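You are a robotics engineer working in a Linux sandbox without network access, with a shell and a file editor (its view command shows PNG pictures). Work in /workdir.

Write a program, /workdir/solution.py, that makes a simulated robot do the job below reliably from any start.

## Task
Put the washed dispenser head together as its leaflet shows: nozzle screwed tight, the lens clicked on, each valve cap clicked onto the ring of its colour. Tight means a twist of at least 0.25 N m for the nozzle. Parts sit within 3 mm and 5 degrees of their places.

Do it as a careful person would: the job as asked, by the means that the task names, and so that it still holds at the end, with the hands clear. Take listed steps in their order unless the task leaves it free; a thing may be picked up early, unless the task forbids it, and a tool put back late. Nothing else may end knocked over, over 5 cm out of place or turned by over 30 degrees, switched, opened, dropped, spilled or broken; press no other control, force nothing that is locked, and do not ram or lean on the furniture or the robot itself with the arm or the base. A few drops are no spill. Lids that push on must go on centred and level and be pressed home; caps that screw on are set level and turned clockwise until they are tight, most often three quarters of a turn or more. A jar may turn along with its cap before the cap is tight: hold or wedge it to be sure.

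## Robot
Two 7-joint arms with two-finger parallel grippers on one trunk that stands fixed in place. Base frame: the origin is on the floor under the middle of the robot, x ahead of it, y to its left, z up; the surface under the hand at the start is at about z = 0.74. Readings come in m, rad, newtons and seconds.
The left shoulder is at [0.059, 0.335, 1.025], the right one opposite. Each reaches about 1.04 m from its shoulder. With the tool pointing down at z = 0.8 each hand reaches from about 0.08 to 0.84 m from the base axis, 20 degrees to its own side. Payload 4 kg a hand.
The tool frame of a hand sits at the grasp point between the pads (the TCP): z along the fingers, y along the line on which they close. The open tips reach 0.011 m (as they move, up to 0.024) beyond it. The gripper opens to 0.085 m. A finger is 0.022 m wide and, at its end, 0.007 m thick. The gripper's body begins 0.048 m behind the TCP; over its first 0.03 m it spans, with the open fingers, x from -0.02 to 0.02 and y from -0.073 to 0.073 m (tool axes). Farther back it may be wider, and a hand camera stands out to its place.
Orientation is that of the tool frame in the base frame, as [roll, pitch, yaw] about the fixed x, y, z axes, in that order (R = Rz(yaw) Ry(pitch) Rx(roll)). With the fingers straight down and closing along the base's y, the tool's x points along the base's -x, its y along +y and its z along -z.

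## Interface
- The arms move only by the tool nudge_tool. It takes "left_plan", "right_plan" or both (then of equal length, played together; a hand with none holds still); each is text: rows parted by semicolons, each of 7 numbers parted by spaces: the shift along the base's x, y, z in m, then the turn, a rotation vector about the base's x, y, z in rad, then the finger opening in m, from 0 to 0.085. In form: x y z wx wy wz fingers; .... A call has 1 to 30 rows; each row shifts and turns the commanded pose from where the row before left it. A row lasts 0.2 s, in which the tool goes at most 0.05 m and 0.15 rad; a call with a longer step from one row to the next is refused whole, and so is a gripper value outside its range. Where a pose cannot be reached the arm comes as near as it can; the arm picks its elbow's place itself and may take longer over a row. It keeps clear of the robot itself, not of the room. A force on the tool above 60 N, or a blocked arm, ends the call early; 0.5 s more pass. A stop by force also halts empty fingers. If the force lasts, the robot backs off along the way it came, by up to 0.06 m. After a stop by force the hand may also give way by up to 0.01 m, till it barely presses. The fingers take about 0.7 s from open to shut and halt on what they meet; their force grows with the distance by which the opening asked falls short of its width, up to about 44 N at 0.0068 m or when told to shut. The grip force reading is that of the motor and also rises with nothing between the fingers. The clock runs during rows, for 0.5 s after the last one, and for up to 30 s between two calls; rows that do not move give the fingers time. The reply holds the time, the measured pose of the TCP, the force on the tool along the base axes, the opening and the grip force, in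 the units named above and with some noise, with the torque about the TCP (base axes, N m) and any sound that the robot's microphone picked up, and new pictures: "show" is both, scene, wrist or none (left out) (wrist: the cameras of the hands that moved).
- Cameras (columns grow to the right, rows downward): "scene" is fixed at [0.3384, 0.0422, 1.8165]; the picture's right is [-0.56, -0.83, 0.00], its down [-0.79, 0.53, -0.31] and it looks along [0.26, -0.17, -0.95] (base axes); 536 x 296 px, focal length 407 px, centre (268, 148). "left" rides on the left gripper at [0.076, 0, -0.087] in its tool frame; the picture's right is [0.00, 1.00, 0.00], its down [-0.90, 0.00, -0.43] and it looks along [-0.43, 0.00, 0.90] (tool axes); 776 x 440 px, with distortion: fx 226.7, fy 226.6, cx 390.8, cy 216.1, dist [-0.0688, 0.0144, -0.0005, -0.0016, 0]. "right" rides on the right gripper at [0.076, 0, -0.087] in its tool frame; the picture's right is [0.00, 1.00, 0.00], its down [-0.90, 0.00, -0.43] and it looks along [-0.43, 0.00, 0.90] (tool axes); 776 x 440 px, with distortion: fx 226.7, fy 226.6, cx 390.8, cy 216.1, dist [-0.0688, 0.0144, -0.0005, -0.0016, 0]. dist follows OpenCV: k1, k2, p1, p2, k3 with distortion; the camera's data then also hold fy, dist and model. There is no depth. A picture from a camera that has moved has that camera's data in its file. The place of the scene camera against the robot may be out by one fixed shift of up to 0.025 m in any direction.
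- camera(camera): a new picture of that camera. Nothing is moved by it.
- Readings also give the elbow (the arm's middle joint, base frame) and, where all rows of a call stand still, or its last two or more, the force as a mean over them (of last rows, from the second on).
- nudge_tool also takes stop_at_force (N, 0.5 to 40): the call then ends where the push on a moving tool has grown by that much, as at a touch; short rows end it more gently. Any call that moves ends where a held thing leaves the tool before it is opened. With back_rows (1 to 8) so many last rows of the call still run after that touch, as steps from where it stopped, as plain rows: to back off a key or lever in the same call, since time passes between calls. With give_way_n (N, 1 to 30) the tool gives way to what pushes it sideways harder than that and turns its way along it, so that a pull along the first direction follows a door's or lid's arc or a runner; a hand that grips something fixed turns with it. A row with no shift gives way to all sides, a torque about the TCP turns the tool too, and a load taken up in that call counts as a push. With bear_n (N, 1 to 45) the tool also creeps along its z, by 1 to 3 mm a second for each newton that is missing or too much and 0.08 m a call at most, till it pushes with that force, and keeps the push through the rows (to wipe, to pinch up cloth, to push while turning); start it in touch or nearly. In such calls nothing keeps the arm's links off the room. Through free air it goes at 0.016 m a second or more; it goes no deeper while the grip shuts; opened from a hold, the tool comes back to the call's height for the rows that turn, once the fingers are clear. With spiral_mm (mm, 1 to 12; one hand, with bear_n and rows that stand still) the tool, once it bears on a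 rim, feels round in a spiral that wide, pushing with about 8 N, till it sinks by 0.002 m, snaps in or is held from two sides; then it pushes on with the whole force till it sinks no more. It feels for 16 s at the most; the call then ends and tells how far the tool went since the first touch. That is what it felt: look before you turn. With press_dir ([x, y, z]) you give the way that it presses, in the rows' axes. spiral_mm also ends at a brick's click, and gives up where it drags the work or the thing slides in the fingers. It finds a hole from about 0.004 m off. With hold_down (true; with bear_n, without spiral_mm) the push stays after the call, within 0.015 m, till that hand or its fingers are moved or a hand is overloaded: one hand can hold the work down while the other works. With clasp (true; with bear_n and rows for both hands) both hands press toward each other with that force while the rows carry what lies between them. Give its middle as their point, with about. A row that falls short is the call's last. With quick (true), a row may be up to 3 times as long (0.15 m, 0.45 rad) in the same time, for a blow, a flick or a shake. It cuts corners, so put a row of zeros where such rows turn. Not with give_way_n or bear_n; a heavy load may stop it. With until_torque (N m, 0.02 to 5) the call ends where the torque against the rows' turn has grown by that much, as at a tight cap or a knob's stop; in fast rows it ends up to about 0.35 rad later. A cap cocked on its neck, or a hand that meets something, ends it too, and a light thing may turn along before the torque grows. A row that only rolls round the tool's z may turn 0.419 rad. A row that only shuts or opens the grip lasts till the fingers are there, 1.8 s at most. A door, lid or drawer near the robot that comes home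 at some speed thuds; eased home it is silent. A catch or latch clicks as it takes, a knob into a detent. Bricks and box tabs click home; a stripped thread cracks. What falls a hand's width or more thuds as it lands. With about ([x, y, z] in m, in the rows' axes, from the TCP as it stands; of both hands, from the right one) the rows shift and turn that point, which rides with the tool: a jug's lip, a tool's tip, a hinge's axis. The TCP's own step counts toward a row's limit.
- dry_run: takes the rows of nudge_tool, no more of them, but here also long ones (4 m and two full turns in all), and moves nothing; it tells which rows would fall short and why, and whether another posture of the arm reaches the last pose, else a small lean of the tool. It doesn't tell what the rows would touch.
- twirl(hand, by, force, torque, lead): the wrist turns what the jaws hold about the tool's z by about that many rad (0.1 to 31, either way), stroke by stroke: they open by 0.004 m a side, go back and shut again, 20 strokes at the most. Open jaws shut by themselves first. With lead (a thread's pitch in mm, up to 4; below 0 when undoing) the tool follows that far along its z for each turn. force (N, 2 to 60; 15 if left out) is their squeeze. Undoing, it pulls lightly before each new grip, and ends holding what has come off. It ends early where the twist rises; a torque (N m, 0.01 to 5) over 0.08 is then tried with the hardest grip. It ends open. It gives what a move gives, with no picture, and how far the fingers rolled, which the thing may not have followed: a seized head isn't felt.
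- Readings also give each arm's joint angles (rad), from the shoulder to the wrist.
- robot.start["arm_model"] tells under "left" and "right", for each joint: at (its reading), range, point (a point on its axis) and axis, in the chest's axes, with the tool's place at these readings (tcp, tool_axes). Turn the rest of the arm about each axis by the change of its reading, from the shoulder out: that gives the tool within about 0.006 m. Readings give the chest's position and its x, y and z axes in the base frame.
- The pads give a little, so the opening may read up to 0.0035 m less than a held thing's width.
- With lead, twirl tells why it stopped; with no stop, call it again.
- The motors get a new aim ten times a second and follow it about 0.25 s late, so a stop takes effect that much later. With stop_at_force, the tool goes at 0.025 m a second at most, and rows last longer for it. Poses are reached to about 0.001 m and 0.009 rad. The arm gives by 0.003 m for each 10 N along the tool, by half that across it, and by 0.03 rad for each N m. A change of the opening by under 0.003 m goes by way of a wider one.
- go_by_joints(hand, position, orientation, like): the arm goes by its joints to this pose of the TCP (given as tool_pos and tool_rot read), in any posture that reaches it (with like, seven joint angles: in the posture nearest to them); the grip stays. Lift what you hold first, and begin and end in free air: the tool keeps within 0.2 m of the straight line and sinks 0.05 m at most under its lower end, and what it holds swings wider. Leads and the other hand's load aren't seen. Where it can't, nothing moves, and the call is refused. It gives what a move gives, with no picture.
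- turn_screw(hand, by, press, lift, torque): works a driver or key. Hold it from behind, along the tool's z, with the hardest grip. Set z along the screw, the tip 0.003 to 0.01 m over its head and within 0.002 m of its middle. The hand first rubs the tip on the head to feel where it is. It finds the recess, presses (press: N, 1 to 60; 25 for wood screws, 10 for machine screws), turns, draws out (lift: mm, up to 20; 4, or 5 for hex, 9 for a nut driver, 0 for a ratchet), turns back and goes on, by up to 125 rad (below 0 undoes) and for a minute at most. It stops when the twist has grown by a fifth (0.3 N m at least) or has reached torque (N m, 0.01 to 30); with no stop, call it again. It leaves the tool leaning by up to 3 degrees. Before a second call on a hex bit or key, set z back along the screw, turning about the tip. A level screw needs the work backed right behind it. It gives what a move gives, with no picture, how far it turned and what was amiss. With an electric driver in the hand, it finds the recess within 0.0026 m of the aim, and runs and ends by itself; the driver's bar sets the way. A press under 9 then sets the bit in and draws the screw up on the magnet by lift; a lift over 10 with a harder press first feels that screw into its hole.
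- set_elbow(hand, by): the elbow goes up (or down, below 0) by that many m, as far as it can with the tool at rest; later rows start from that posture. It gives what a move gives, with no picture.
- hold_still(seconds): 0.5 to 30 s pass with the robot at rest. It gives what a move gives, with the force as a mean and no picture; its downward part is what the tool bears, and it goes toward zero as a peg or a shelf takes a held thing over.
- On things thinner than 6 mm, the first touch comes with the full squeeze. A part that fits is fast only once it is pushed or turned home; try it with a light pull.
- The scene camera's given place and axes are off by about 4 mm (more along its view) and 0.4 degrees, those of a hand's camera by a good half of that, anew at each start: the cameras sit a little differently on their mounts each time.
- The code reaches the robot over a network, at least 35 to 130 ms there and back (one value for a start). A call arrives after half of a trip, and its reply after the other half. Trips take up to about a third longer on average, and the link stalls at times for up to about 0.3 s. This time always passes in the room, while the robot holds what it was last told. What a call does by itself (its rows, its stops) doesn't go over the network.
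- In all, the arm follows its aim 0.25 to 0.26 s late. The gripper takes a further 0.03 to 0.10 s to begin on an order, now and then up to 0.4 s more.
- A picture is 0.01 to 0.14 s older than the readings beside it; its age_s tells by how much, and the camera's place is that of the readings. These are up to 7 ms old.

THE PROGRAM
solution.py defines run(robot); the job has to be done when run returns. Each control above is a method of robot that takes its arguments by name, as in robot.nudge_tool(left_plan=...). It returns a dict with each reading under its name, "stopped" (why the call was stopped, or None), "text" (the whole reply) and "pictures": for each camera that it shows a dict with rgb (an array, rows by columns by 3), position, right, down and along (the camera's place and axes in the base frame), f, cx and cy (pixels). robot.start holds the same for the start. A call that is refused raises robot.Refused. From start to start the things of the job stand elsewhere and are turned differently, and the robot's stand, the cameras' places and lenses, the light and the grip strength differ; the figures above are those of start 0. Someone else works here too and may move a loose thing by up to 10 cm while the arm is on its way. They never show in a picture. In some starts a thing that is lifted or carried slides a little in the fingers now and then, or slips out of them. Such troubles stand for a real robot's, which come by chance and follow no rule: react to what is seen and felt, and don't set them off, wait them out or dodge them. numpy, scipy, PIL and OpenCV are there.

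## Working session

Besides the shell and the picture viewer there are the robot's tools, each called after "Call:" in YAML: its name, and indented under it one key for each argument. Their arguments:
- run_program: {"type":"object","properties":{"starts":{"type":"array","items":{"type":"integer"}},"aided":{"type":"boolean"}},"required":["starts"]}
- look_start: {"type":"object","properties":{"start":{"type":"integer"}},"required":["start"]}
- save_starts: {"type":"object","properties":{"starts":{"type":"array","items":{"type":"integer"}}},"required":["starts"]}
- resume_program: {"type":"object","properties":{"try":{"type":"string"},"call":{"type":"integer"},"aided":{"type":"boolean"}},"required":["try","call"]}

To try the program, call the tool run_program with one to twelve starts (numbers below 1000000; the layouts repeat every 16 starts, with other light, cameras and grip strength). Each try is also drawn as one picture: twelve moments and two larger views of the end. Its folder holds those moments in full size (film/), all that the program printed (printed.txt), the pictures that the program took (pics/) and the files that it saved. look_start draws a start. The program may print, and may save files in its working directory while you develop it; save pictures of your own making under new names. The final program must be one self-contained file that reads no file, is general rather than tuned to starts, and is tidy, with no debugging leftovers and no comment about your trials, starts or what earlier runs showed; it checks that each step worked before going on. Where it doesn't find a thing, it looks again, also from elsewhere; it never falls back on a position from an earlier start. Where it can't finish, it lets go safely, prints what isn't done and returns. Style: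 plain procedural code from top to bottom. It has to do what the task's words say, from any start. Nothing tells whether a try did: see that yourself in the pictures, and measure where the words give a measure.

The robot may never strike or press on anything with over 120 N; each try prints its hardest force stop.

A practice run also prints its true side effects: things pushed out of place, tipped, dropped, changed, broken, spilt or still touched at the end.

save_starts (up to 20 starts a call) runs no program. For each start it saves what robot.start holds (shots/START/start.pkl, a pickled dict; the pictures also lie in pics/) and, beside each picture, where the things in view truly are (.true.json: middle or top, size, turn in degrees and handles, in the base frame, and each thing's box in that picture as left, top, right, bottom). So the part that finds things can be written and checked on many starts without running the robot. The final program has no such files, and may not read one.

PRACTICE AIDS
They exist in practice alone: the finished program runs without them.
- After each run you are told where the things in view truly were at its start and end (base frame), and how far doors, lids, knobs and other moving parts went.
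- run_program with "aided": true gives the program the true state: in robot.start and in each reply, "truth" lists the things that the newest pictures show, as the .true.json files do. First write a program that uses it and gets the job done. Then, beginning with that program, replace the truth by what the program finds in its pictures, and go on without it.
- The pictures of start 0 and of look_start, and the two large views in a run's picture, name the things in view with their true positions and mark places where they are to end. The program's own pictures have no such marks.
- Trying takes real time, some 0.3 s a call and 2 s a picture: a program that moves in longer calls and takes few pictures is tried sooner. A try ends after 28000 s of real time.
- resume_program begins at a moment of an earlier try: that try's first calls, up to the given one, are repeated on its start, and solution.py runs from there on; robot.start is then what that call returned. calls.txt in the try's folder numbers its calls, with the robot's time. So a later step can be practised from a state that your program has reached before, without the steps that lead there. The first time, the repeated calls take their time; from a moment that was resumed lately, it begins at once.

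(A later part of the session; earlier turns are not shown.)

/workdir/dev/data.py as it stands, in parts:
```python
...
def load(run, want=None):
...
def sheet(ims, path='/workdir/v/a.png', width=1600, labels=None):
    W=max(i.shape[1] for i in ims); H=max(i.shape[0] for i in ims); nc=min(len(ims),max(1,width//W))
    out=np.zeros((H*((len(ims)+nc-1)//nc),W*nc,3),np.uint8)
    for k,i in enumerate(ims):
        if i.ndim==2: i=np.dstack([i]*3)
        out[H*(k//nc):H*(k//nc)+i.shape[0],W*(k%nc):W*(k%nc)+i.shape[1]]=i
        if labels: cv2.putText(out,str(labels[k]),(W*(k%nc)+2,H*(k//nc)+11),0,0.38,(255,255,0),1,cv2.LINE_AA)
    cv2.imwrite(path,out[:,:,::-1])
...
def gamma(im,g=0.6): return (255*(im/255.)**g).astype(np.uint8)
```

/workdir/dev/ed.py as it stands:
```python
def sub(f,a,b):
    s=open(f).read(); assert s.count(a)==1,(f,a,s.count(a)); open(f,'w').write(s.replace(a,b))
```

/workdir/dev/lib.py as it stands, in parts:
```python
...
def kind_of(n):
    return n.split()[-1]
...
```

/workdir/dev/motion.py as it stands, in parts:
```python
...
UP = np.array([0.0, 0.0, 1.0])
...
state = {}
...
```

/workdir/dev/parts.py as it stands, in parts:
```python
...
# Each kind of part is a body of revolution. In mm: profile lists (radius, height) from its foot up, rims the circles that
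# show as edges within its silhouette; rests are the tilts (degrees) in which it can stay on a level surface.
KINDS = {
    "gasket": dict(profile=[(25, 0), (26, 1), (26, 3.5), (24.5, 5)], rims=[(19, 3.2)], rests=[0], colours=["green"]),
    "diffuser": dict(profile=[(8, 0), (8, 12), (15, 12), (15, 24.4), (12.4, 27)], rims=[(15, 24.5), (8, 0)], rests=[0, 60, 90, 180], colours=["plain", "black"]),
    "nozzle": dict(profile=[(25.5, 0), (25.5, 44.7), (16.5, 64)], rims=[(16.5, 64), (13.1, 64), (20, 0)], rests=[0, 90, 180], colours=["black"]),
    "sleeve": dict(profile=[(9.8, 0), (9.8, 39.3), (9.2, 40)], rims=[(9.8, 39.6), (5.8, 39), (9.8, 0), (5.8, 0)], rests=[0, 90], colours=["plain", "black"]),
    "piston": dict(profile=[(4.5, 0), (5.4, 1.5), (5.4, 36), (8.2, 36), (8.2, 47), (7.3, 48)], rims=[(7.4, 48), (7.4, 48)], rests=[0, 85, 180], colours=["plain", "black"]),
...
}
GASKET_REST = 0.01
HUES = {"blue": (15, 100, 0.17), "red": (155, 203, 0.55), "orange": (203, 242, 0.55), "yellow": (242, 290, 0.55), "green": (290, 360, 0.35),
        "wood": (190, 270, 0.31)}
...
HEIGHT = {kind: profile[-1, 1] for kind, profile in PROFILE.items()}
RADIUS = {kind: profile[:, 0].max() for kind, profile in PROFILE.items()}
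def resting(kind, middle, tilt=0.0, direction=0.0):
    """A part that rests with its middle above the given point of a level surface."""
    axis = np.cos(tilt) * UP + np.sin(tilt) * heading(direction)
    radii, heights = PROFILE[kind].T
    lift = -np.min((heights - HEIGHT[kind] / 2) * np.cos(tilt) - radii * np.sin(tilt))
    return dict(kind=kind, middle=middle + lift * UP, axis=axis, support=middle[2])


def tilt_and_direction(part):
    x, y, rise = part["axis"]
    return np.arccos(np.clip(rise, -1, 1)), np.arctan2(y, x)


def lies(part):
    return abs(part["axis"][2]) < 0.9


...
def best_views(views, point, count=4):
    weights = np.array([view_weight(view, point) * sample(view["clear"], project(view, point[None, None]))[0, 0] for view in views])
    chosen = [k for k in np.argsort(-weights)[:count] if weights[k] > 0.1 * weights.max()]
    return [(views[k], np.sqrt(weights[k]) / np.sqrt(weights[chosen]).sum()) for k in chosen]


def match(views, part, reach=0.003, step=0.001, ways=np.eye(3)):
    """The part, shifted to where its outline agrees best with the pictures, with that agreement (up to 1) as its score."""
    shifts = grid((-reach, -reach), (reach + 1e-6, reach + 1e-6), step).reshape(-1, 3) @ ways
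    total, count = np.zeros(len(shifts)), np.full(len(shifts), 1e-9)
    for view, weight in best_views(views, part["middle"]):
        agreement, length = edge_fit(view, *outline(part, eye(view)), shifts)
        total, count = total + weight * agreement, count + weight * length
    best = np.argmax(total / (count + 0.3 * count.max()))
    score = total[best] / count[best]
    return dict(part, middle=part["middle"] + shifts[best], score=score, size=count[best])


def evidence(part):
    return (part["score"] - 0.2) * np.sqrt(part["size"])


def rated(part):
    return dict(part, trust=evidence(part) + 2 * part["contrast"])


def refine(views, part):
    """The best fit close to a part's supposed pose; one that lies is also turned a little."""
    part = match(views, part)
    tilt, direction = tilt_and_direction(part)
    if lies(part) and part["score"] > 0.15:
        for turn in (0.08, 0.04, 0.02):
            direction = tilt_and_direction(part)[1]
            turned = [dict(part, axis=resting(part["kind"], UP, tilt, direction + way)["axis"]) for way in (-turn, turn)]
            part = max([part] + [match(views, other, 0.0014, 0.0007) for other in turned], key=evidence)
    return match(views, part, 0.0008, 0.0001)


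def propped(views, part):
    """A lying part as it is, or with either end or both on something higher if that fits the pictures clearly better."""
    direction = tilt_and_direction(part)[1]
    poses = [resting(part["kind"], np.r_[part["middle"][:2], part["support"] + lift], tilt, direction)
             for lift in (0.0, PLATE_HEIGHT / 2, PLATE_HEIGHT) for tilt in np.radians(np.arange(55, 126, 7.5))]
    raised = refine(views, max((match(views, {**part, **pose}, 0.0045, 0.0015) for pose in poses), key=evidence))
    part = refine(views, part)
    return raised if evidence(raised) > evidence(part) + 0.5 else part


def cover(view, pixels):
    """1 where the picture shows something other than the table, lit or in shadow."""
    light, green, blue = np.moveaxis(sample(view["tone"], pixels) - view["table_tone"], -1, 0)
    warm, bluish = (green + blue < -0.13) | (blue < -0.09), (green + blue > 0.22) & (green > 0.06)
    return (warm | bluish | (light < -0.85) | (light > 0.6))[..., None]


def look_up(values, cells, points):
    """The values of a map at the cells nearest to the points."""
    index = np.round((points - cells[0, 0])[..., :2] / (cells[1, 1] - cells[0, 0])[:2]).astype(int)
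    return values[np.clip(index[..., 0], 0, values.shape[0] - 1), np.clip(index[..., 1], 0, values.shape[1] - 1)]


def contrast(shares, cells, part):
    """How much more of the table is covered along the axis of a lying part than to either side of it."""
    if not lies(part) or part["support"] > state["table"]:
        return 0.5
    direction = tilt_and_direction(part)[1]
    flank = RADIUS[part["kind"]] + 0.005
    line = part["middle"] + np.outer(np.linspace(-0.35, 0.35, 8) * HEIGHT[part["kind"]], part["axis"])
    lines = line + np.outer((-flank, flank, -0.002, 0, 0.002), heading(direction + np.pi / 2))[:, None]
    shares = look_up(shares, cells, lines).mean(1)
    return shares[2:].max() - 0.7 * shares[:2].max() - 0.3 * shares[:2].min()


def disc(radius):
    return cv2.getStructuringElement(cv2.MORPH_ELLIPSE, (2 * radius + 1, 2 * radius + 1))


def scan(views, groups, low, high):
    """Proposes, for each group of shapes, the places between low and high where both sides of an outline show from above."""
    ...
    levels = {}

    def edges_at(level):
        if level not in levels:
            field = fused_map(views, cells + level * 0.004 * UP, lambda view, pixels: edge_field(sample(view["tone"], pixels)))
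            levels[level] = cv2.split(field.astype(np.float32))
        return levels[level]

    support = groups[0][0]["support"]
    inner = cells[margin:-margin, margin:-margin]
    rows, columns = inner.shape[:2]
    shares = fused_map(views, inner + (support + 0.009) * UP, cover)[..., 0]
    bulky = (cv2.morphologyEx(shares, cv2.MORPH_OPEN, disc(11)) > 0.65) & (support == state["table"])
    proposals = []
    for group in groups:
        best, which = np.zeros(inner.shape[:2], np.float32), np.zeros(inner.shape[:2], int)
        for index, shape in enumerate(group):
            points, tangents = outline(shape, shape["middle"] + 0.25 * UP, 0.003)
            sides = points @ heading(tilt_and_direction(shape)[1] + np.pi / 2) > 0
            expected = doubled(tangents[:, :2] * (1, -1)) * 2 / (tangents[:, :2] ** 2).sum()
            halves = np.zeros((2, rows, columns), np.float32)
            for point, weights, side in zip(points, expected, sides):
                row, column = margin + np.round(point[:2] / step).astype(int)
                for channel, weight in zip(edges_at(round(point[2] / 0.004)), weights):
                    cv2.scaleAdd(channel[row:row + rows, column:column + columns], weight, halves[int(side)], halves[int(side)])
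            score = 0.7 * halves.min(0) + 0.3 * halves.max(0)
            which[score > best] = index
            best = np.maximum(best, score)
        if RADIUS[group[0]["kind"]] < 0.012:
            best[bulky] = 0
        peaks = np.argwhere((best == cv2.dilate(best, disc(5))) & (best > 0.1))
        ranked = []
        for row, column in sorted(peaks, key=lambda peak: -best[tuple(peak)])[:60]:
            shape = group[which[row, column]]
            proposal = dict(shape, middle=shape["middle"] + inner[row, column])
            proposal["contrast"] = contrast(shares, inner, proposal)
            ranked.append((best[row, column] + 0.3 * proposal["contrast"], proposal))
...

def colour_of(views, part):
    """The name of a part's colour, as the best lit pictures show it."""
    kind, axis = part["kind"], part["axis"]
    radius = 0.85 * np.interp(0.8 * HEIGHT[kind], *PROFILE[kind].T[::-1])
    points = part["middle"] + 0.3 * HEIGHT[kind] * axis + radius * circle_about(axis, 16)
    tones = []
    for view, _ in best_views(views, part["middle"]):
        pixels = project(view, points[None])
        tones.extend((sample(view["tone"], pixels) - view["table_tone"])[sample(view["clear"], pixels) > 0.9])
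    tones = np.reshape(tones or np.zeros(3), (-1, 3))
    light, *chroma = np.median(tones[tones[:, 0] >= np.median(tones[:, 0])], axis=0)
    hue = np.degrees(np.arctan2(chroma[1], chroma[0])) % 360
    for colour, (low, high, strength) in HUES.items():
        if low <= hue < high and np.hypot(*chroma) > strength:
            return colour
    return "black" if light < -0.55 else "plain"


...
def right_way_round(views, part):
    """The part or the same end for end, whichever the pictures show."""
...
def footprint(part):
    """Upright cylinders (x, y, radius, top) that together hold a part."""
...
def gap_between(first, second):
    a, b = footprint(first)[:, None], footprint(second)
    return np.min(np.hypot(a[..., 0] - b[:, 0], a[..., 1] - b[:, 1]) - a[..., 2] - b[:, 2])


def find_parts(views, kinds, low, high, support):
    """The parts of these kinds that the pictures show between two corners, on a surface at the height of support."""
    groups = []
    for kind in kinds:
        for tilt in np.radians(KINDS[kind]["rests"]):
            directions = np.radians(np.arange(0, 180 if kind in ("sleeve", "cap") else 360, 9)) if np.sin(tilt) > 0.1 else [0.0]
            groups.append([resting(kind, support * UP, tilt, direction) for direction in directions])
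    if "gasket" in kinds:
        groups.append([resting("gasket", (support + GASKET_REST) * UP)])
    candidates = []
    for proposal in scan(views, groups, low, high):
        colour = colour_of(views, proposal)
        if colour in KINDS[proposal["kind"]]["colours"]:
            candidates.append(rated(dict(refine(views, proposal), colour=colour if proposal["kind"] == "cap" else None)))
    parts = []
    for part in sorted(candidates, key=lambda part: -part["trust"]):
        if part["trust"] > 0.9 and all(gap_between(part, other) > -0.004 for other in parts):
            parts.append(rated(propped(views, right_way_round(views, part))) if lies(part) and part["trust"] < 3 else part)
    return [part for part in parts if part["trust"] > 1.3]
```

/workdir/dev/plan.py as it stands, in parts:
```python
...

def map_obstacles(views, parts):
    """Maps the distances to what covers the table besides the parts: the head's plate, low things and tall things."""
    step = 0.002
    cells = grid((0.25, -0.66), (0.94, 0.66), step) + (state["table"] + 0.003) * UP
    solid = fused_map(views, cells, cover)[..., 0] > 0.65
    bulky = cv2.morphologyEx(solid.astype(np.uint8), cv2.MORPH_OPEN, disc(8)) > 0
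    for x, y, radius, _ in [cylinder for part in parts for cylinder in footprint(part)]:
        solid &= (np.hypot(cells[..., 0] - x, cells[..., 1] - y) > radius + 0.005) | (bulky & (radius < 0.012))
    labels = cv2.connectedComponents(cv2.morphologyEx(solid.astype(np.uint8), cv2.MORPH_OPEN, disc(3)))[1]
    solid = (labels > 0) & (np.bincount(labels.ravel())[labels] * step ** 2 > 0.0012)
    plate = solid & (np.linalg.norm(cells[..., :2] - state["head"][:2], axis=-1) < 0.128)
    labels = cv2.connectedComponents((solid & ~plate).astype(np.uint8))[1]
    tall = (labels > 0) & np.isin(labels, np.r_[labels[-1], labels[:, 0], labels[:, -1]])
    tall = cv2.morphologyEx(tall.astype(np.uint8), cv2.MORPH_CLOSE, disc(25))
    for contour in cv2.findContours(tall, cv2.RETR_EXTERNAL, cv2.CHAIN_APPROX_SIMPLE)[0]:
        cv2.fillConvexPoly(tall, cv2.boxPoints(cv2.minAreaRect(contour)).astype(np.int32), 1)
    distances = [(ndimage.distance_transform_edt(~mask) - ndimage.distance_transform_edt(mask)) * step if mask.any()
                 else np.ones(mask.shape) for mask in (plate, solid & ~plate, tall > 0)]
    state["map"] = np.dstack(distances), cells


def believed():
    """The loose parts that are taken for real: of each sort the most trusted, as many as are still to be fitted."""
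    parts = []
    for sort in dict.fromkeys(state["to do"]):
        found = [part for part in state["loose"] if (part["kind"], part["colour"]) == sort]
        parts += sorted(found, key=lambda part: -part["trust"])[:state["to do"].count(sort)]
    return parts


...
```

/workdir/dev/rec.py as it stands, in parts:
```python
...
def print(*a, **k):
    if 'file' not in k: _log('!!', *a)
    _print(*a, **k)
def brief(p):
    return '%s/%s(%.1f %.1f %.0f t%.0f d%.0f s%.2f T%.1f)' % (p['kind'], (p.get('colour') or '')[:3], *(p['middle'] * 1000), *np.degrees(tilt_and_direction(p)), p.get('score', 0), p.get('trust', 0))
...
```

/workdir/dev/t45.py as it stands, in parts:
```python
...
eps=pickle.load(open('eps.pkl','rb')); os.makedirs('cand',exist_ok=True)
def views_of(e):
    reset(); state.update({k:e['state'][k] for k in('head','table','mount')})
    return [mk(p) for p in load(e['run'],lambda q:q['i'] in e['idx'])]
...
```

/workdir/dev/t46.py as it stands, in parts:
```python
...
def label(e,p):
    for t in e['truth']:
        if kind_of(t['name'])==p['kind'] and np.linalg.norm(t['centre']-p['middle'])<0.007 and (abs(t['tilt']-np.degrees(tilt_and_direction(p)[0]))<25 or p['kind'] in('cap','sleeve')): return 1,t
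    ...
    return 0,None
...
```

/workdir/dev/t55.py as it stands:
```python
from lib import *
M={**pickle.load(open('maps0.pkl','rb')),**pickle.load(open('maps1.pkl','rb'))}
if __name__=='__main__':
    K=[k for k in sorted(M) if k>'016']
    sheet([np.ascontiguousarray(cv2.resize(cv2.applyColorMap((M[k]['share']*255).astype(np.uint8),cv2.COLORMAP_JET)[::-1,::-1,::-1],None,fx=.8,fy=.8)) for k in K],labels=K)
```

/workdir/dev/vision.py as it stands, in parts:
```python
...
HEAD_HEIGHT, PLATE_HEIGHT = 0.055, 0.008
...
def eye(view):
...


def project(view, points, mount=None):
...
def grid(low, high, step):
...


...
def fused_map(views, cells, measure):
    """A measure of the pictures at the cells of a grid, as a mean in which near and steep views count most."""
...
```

View /workdir/v/a.png

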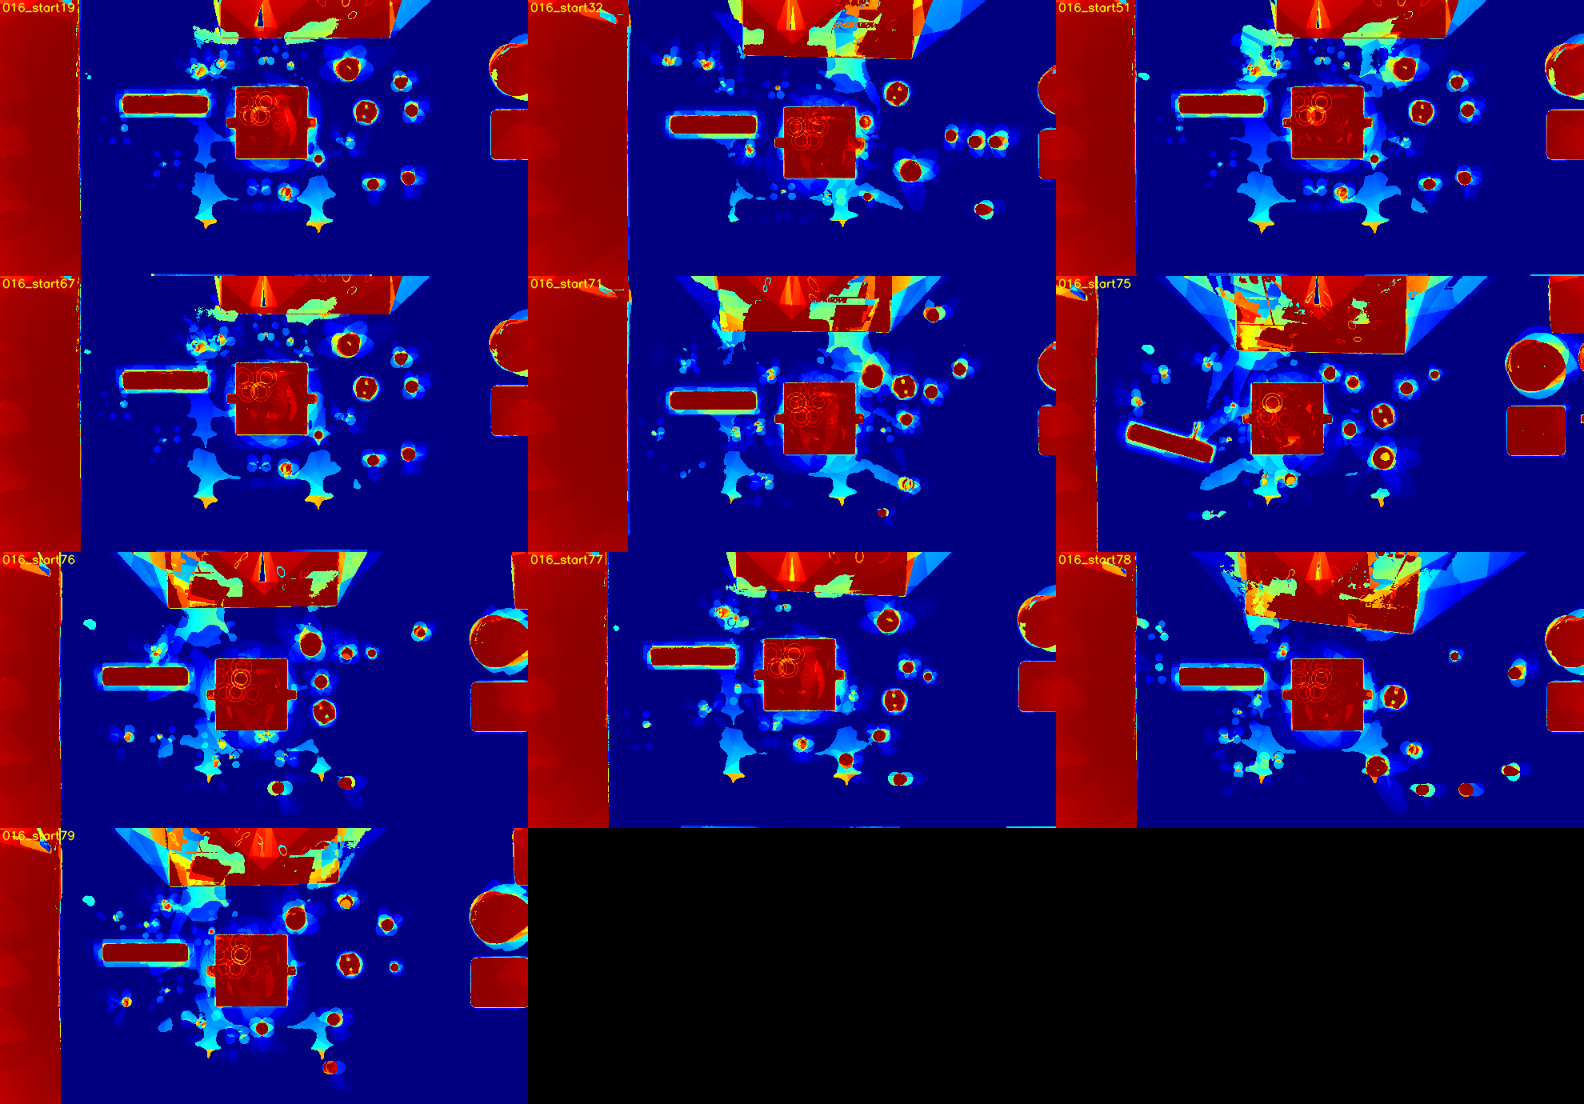

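```bash
cd /workdir/dev; cp motion.py vision.py parts.py plan.py main.py old/v15/; python - <<'E'
from ed import sub
s=open('plan.py').read()
a=s.index('def map_obstacles'); b=s.index('def believed')
new='''def map_obstacles(views, parts):
    """Maps the distances to what covers the table besides the parts: the head's plate, low things and tall things."""
    step = 0.002
    cells = grid((0.25, -0.66), (0.94, 0.66), step) + (state["table"] + 0.003) * UP
    shares = fused_map(views, cells, cover)[..., 0].astype(np.float32)
    bulky = cv2.morphologyEx(shares, cv2.MORPH_OPEN, disc(8)) > 0.65
    for x, y, radius, _ in [cylinder for part in parts for cylinder in footprint(part)]:
        shares *= (np.hypot(cells[..., 0] - x, cells[..., 1] - y) > radius + 0.005) | (bulky & (radius < 0.012))
    opened = cv2.morphologyEx(shares, cv2.MORPH_OPEN, disc(3))
    labels = ndimage.label(opened > 0.65)[0]
    solid = (labels > 0) & (np.bincount(labels.ravel())[labels] * step ** 2 > 0.0012)
    plate = solid & (np.linalg.norm(cells[..., :2] - state["head"][:2], axis=-1) < 0.128)
    labels = ndimage.label((opened > 0.45) & ~plate)[0]
    tall = (labels > 0) & np.isin(labels, np.r_[labels[-1], labels[:, 0], labels[:, -1]]) & (shares > 0.7)
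    tall = cv2.morphologyEx(tall.astype(np.uint8), cv2.MORPH_CLOSE, disc(25))
    for contour in cv2.findContours(tall, cv2.RETR_EXTERNAL, cv2.CHAIN_APPROX_SIMPLE)[0]:
        cv2.fillConvexPoly(tall, cv2.boxPoints(cv2.minAreaRect(contour)).astype(np.int32), 1)
    distances = [(ndimage.distance_transform_edt(~mask) - ndimage.distance_transform_edt(mask)) * step if mask.any()
                 else np.ones(mask.shape) for mask in (plate, solid & ~plate, tall > 0)]
    state["map"] = np.dstack(distances), cells


'''
open('plan.py','w').write(s[:a]+new+s[b:])
E
cat > t56.py <<'E'
from t55 import *
import lib
ims=[];K=sorted(M)[-24:]
s=open('old/v15/plan.py').read(); exec(s[s.index('def map_obstacles'):s.index('def believed')].replace('def map_obstacles','def old_map'),lib.__dict__)
for k in sorted(M):
    m=M[k]; state['head']=m['head']; lib.fused_map=lambda *a:m['share'][...,None].copy()
    im=gamma(m['rgb'],0.7).copy(); r=[]
    for fn,c in((lib.old_map,(255,255,0)),(map_obstacles,(255,0,0))):
        fn(None,m['parts']); D=state['map'][0]
        im[np.abs(D[...,2]-0.003)<0.0021]=c
        r.append(min(look_up(*state['map'],p['middle'])[2] for p in m['parts']))
    im[np.abs(D[...,1]-0.002)<0.0011]=(0,255,0)
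    print(k[1:3]+k[9:],np.array(r)*1000,end='; ')
    if k in K: ims.append(cv2.resize(np.ascontiguousarray(im[::-1,::-1][:220]),None,fx=.8,fy=.8,interpolation=cv2.INTER_AREA))
sheet(ims,labels=K)
E
python t56.py
```

```text
1419 [62. 62.]; 1429 [38. 38.]; 1437 [50. 50.]; 1443 [50. 50.]; 1451 [62. 62.]; 1452 [56. 44.]; 1454 [60. 60.]; 1455 [74. 74.]; 1456 [34. 34.]; 1458 [43.17 43.17]; 1459 [50. 50.]; 1461 [32. 36.]; 1519 [62. 62.]; 1564 [80. 80.]; 1565 [68. 68.]; 1566 [40. 40.]; 1567 [62. 62.]; 1568 [56. 40.]; 1569 [50. 50.]; 1570 [62. 62.]; 1571 [76. 76.]; 1572 [36. 36.]; 1573 [59.93 59.93]; 1574 [43.68 43.68]; 1619 [62. 60.]; 1632 [82. 82.]; 1651 [62. 60.]; 1667 [60. 58.]; 1671 [54. 66.]; 1675 [50.   36.88]; 1676 [94. 96.]; 1677 [36. 38.]; 1678 [60. 48.]; 1679 [42.19 44.27]; 
```

View /workdir/v/a.png

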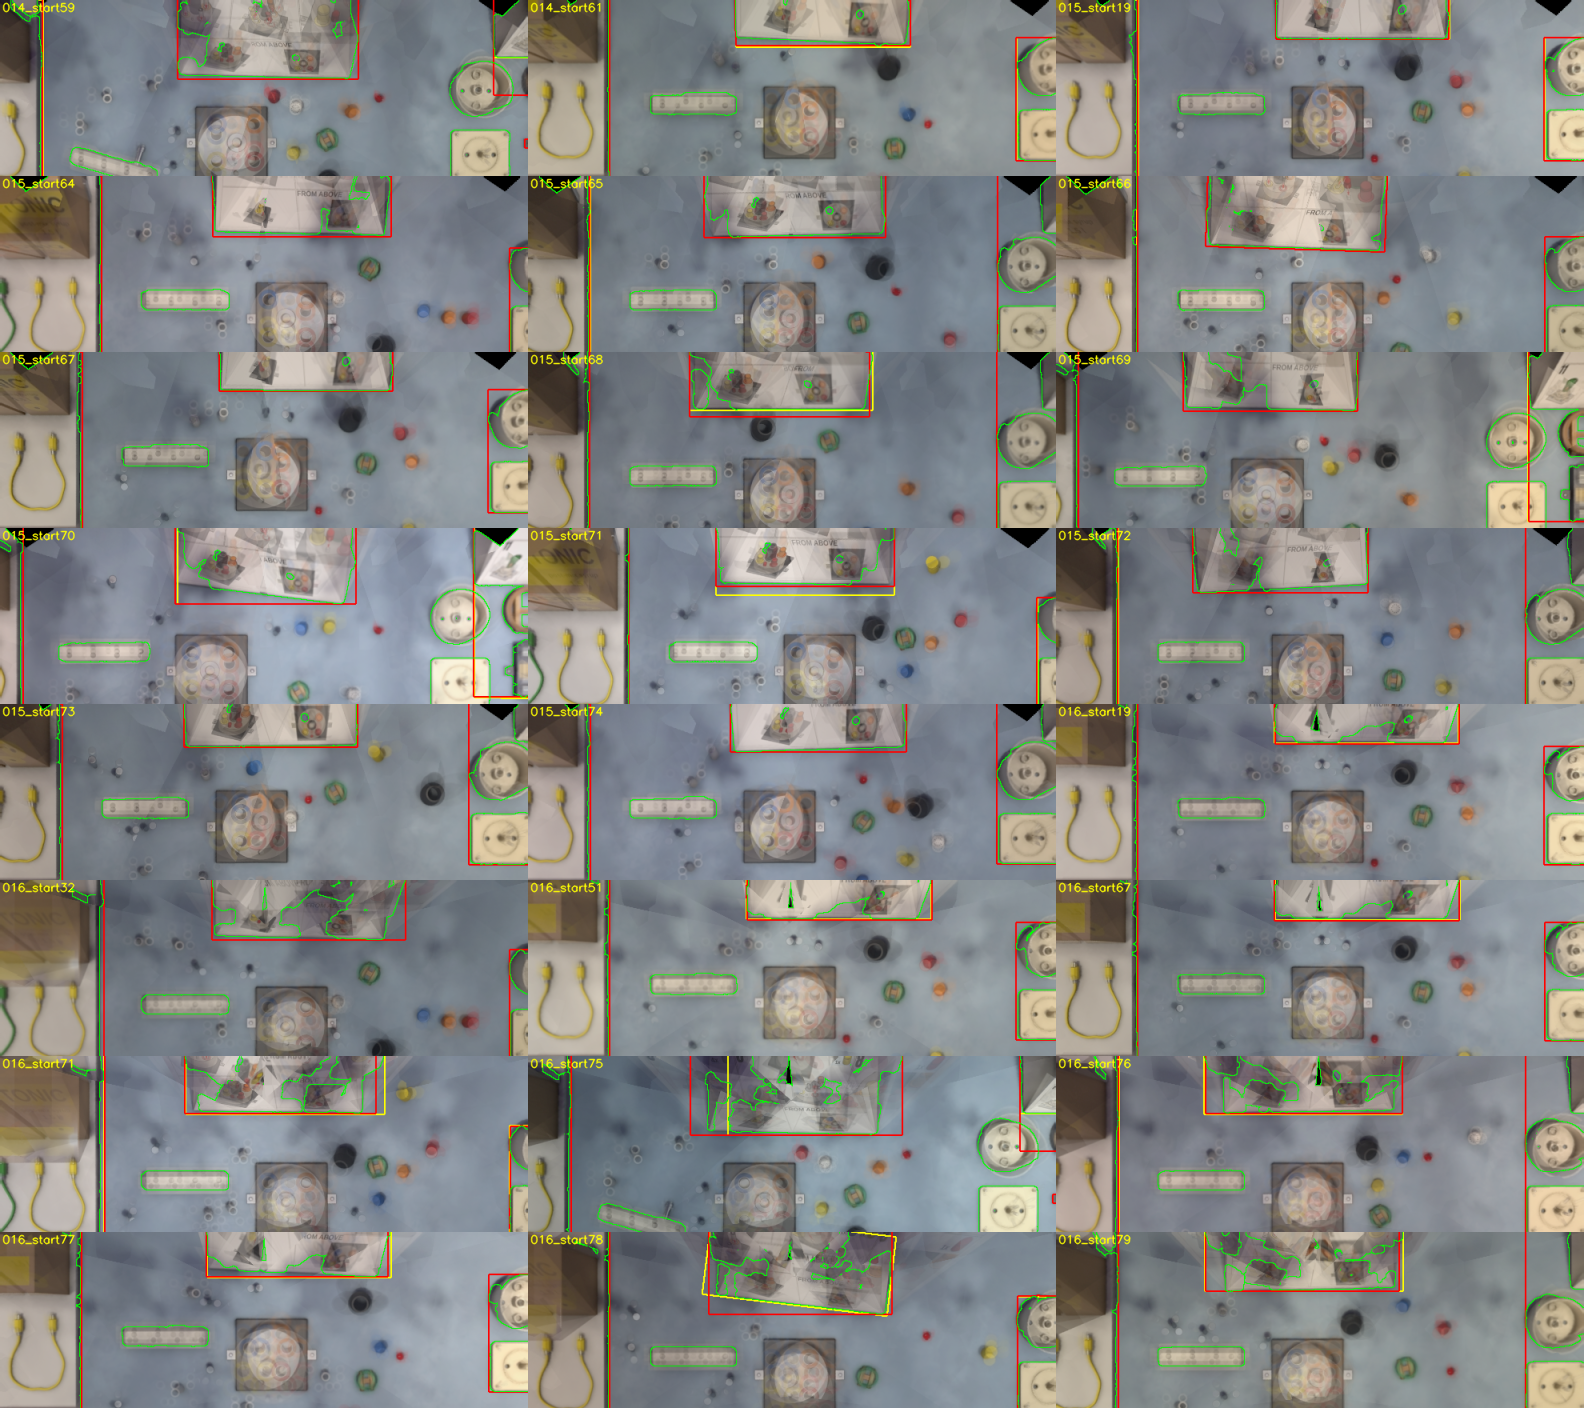

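```bash
cd /workdir/dev; python - <<'E'
from ed import sub
f='parts.py'
sub(f,'''# show as edges within its silhouette; rests are the tilts (degrees) in which it can stay on a level surface.
''','''# show as edges within its silhouette; rests are the tilts (degrees) in which it can stay on a level surface.
''')
sub(f,'''GASKET_REST = 0.01
''','''LEANING = {"sleeve": [45], "piston": [40, 135]}
GASKET_REST = 0.01
''')
sub(f,'''    total, count = np.zeros(len(shifts)), np.full(len(shifts), 1e-9)
    for view, weight in best_views(views, part["middle"]):
''','''    total, count = np.zeros(len(shifts)), np.full(len(shifts), 1e-9)
    chosen = best_views(views, part["middle"])
    for view, weight in chosen:
''')
sub(f,'''    score = total[best] / count[best]
    return dict(part, middle=part["middle"] + shifts[best], score=score, size=count[best])
''','''    return dict(part, middle=part["middle"] + shifts[best], score=total[best] / count[best], size=count[best] * len(chosen) / 2)
''')
sub(f,'''def rated(part):
    return dict(part, trust=evidence(part) + 2 * part["contrast"])


''','')
sub(f,'''    direction = tilt_and_direction(part)[1]
    poses = [resting(part["kind"], np.r_[part["middle"][:2], part["support"] + lift], tilt, direction)
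             for lift in (0.0, PLATE_HEIGHT / 2, PLATE_HEIGHT) for tilt in np.radians(np.arange(55, 126, 7.5))]
''','''    tilt, direction = tilt_and_direction(part)
    poses = [resting(part["kind"], np.r_[part["middle"][:2], part["support"] + lift], other, direction)
             for lift in (0.0, PLATE_HEIGHT / 2, PLATE_HEIGHT) for other in tilt + np.linspace(-0.52, 0.52, 9) if np.sin(other) > 0.45]
''')
sub(f,'evidence(raised) > evidence(part) + 0.5','evidence(raised) > evidence(part) + 0.7')
s=open(f).read()
a=s.index('def contrast('); b=s.index('def disc(')
s=s[:a]+'''def contrast(views, part):
    """How much more the pictures show something other than the table along a part's axis than to either side of it."""
    flank, shares = RADIUS[part["kind"]] + 0.004, np.zeros(5)
    line = part["middle"] + np.outer(np.linspace(-0.35, 0.35, 8) * HEIGHT[part["kind"]], part["axis"])
    for view, weight in best_views(views, part["middle"]):
        sideways = np.cross(part["axis"], eye(view) - part["middle"])
        lines = line + np.outer((-flank, flank, -0.003, 0, 0.003), sideways / np.linalg.norm(sideways))[:, None]
        shares += weight * cover(view, project(view, lines))[..., 0].mean(1)
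    return shares[2:].max() - 0.7 * shares[:2].max() - 0.3 * shares[:2].min()


def rated(views, part):
    """A matched part with the trust it deserves. One that lies and fits as well when slid along its axis is only a long edge."""
    slides = np.array([-1, -0.5, 0.5, 1]) * HEIGHT[part["kind"]] if lies(part) else []
    slid = max([0.0] + [match(views, dict(part, middle=part["middle"] + slide * part["axis"]), 0.001)["score"] for slide in slides])
    return dict(part, trust=evidence(dict(part, score=part["score"] - slid / 2)) + 1.4 * contrast(views, part))


'''+s[b:]
a=s.index('    support = groups[0][0]["support"]'); b=s.index('    proposals = []\n')
s=s[:a]+'''    inner = cells[margin:-margin, margin:-margin]
    rows, columns = inner.shape[:2]
    shares = fused_map(views, inner + (state["table"] + 0.009) * UP, cover)[..., 0]
    bulky = cv2.dilate(cv2.erode(shares, disc(11)), disc(7)) > 0.65
'''+s[b:]
a=s.index('        if RADIUS[group[0]["kind"]] < 0.012:'); b=s.index('def colour_of')
s=s[:a]+'''        if RADIUS[group[0]["kind"]] < 0.012 and group[0]["support"] == state["table"]:
            best[bulky] = 0
        peaks = map(tuple, np.argwhere((best == cv2.dilate(best, disc(3))) & (best > 0.1)))
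        found = [match(views, dict(group[which[peak]], middle=group[which[peak]]["middle"] + inner[peak]), step, step / 2)
                 for peak in sorted(peaks, key=lambda peak: -best[peak])[:40]]
        proposals += sorted(found, key=evidence)[-10:]
    return proposals


'''+s[b:]
a=s.index('def find_parts')
s=s[:a]+'''def find_parts(views, kinds, low, high, support):
    """The parts of these kinds that the pictures show between two corners, on a surface at the height of support."""
    groups, half_circle = [], np.radians(np.arange(0, 180, 9))
    for kind in kinds:
        for tilt in np.radians(KINDS[kind]["rests"] + LEANING.get(kind, [])):
            for directions in (half_circle, half_circle + np.pi) if np.sin(tilt) > 0.1 else ([0.0],):
                groups.append([resting(kind, support * UP, tilt, direction) for direction in directions])
    if "gasket" in kinds:
        groups.append([resting("gasket", (support + GASKET_REST) * UP)])
    candidates = []
    for proposal in scan(views, groups, low, high):
        colour = colour_of(views, proposal)
        if proposal["score"] > 0.18 and colour in KINDS[proposal["kind"]]["colours"]:
            candidates.append(rated(views, dict(refine(views, proposal), colour=colour if proposal["kind"] == "cap" else None)))
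    parts = []
    for part in sorted(candidates, key=lambda part: -part["trust"]):
        if part["trust"] > 0.5 and all(gap_between(part, other) > -0.004 for other in parts):
            parts.append(rated(views, propped(views, right_way_round(views, part))) if lies(part) and part["trust"] < 3 else part)
    return [part for part in parts if part["trust"] > 1.2]
'''
open(f,'w').write(s)
E
cat > t57.py <<'E'
# whole detector on the chosen episodes
from t46 import *
out={}
todo=[n for n in chosen() if eps[n]['odd'] or eps[n]['t']<30]
if len(sys.argv)>2: todo=list(map(int,sys.argv[2:]))
for n in todo[int(sys.argv[1])::2]:
    e=eps[n]; _,low,high=pickle.load(open(f'cand/{n}.pkl','rb'))
    if e['odd'] and not any(np.all(t['centre'][:2]>low) and np.all(t['centre'][:2]<high) for t in e['odd']): continue
    V=views_of(e); t0=time.time()
    kinds=list(KINDS) if e['t']<30 else list(dict.fromkeys(k for k,_ in e['state']['to do']))
    P=find_parts(V,kinds,low,high,state['table']); L=[label(e,p) for p in P]
    loose=[t for t in e['truth'] if t['centre'][2]<0.78 and np.all(t['centre'][:2]>low) and np.all(t['centre'][:2]<high)]
    miss=[(kind_of(t['name']),*t['centre'][:2],t['tilt']) for t in loose if not any(l[1] is t for l in L)]
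    tr=[p['trust'] for p,l in zip(P,L) if l[0]==1 and l[1]['tilt']<10]
    print(n,e['run'][1:3]+'_'+e['run'][9:],e['tag'][0],'%.0fs'%(time.time()-t0),'min %.1f'%min(tr+[9]),'ODD',[brief(p) for p,l in zip(P,L) if l[0]==1 and l[1]['tilt']>10],'MISS' if miss else '',*miss,
      'F',*['%s(%.0f %.0f t%.0f T%.1f)'%(p['kind'][:3],*p['middle'][:2]*1000,np.degrees(tilt_and_direction(p)[0]),p['trust']) for p,l in sorted(zip(P,L),key=lambda x:-x[0]['trust']) if l[0]!=1][:4],sum(l[0]!=1 for l in L),flush=True)
E
export OMP_NUM_THREADS=1; (python t57.py 0 > c0.log 2>&1 &) ; (python t57.py 1 > c1.log 2>&1 &) ; sleep 560; cat c0.log c1.log | sort -n
```

```text
12 12_28 a 19s min 3.7 ODD [] MISS ('piston', 0.474, 0.128, 85) F pis(424 102 t0 T1.6) pis(480 126 t135 T1.3) 2
13 12_28 a 19s min 8.6 ODD ['piston/(474.4 126.8 748 t85 d27 s0.38 T2.4)']  F pis(544 143 t92 T1.4) pis(500 96 t85 T1.3) pis(498 -31 t85 T1.2) 3
26 13_32 a 5s min 5.4 ODD ['cap/yel(526.0 -237.5 754 t90 d0 s0.65 T6.5)']  F 0
32 13_43 s 75s min 4.2 ODD ['piston/(549.4 309.7 747 t85 d-17 s0.35 T2.7)']  F pis(797 -605 t107 T1.9) pis(517 -3 t85 T1.4) 2
33 13_43 a 15s min 8.6 ODD ['piston/(419.5 158.1 747 t85 d-20 s0.50 T4.4)']  F pis(499 146 t85 T1.3) 1
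34 13_43 a 12s min 8.5 ODD ['piston/(419.3 158.5 747 t85 d-20 s0.48 T4.0)']  F pis(499 146 t85 T1.3) 1
35 13_43 s 37s min 5.7 ODD ['piston/(419.5 158.4 747 t85 d-20 s0.49 T4.2)']  F pis(781 -89 t0 T1.8) 1
37 13_43 s 35s min 5.9 ODD ['piston/(419.6 158.3 747 t85 d-20 s0.53 T3.9)']  F pis(593 -169 t85 T2.7) pis(894 605 t40 T1.7) pis(500 146 t85 T1.5) pis(334 -173 t135 T1.5) 5
39 13_43 a 12s min 7.4 ODD ['piston/(419.4 158.1 747 t85 d-20 s0.49 T4.0)']  F pis(327 153 t180 T2.0) pis(500 145 t85 T1.8) 2
40 13_43 a 14s min 9.0 ODD ['piston/(419.5 158.2 747 t85 d-20 s0.53 T3.9)']  F pis(499 145 t85 T1.8) 1
41 13_43 s 41s min 5.6 ODD ['piston/(419.6 158.3 747 t85 d-20 s0.53 T4.4)']  F pis(582 -147 t85 T2.6) pis(500 145 t85 T2.0) pis(794 -603 t105 T1.5) pis(898 559 t85 T1.4) 4
43 13_43 a 12s min 8.3 ODD ['piston/(419.5 158.0 747 t85 d-20 s0.47 T3.9)']  F 0
74 14_43 s 73s min 4.4 ODD ['piston/(549.3 310.3 748 t85 d-18 s0.38 T3.3)']  F pis(785 -100 t40 T2.0) sle(504 148 t90 T1.3) 2
76 14_51 a 14s min 4.9 ODD ['piston/(595.9 116.8 748 t85 d-108 s0.49 T3.9)']  F pis(550 -83 t85 T1.9) 1
78 14_51 s 40s min 5.2 ODD ['piston/(793.7 -70.2 748 t85 d-24 s0.49 T4.2)']  F cap(872 618 t0 T1.9) pis(862 -306 t135 T1.4) pis(851 83 t85 T1.4) 3
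79 14_51 a 16s min 6.1 ODD ['piston/(810.6 15.2 748 t85 d128 s0.43 T4.2)']  F pis(549 -82 t85 T1.3) pis(569 63 t85 T1.2) 2
86 14_59 s 82s min 4.7 ODD ['piston/(549.3 310.2 747 t85 d-17 s0.36 T2.9)']  F pis(785 -101 t40 T1.6) pis(361 -141 t135 T1.6) pis(516 -2 t85 T1.4) pis(499 145 t85 T1.3) 4
91 15_19 s 71s min 2.3 ODD []  F pis(550 -85 t85 T1.7) dif(682 335 t0 T1.6) pis(851 82 t85 T1.5) cap(855 599 t90 T1.3) 6
93 15_19 s 15s min 5.1 ODD ['cap/red(698.3 -364.0 754 t90 d-85 s0.64 T6.0)']  F cap(874 621 t0 T1.4) 1
94 15_64 s 65s min 3.9 ODD []  F pis(807 96 t85 T2.1) pis(821 -167 t128 T2.1) pis(517 14 t85 T1.3) 3
95 15_65 s 65s min 4.2 ODD []  F pis(499 96 t85 T1.7) pis(902 -618 t85 T1.7) dif(622 386 t0 T1.3) 3
96 15_66 s 67s min 4.0 ODD []  F pis(499 -85 t85 T1.8) pis(475 428 t70 T1.8) pis(525 -134 t85 T1.7) 3
98 15_67 s 59s min 2.5 ODD []  F pis(550 -85 t85 T1.9) pis(851 82 t85 T1.5) dif(682 335 t0 T1.5) 3
100 15_68 s 63s min 4.3 ODD []  F pis(500 96 t85 T2.0) pis(904 -618 t85 T1.7) pis(803 -157 t85 T1.4) sle(580 140 t90 T1.3) 4
102 15_69 s 65s min 3.6 ODD []  F pis(533 -644 t128 T2.4) pis(500 66 t85 T1.6) pis(842 14 t40 T1.5) pis(817 125 t135 T1.3) 5
105 15_71 s 59s min 3.8 ODD []  F pis(347 -212 t0 T2.0) pis(515 13 t92 T1.8) pis(818 170 t128 T1.7) dif(622 105 t0 T1.2) 4
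```

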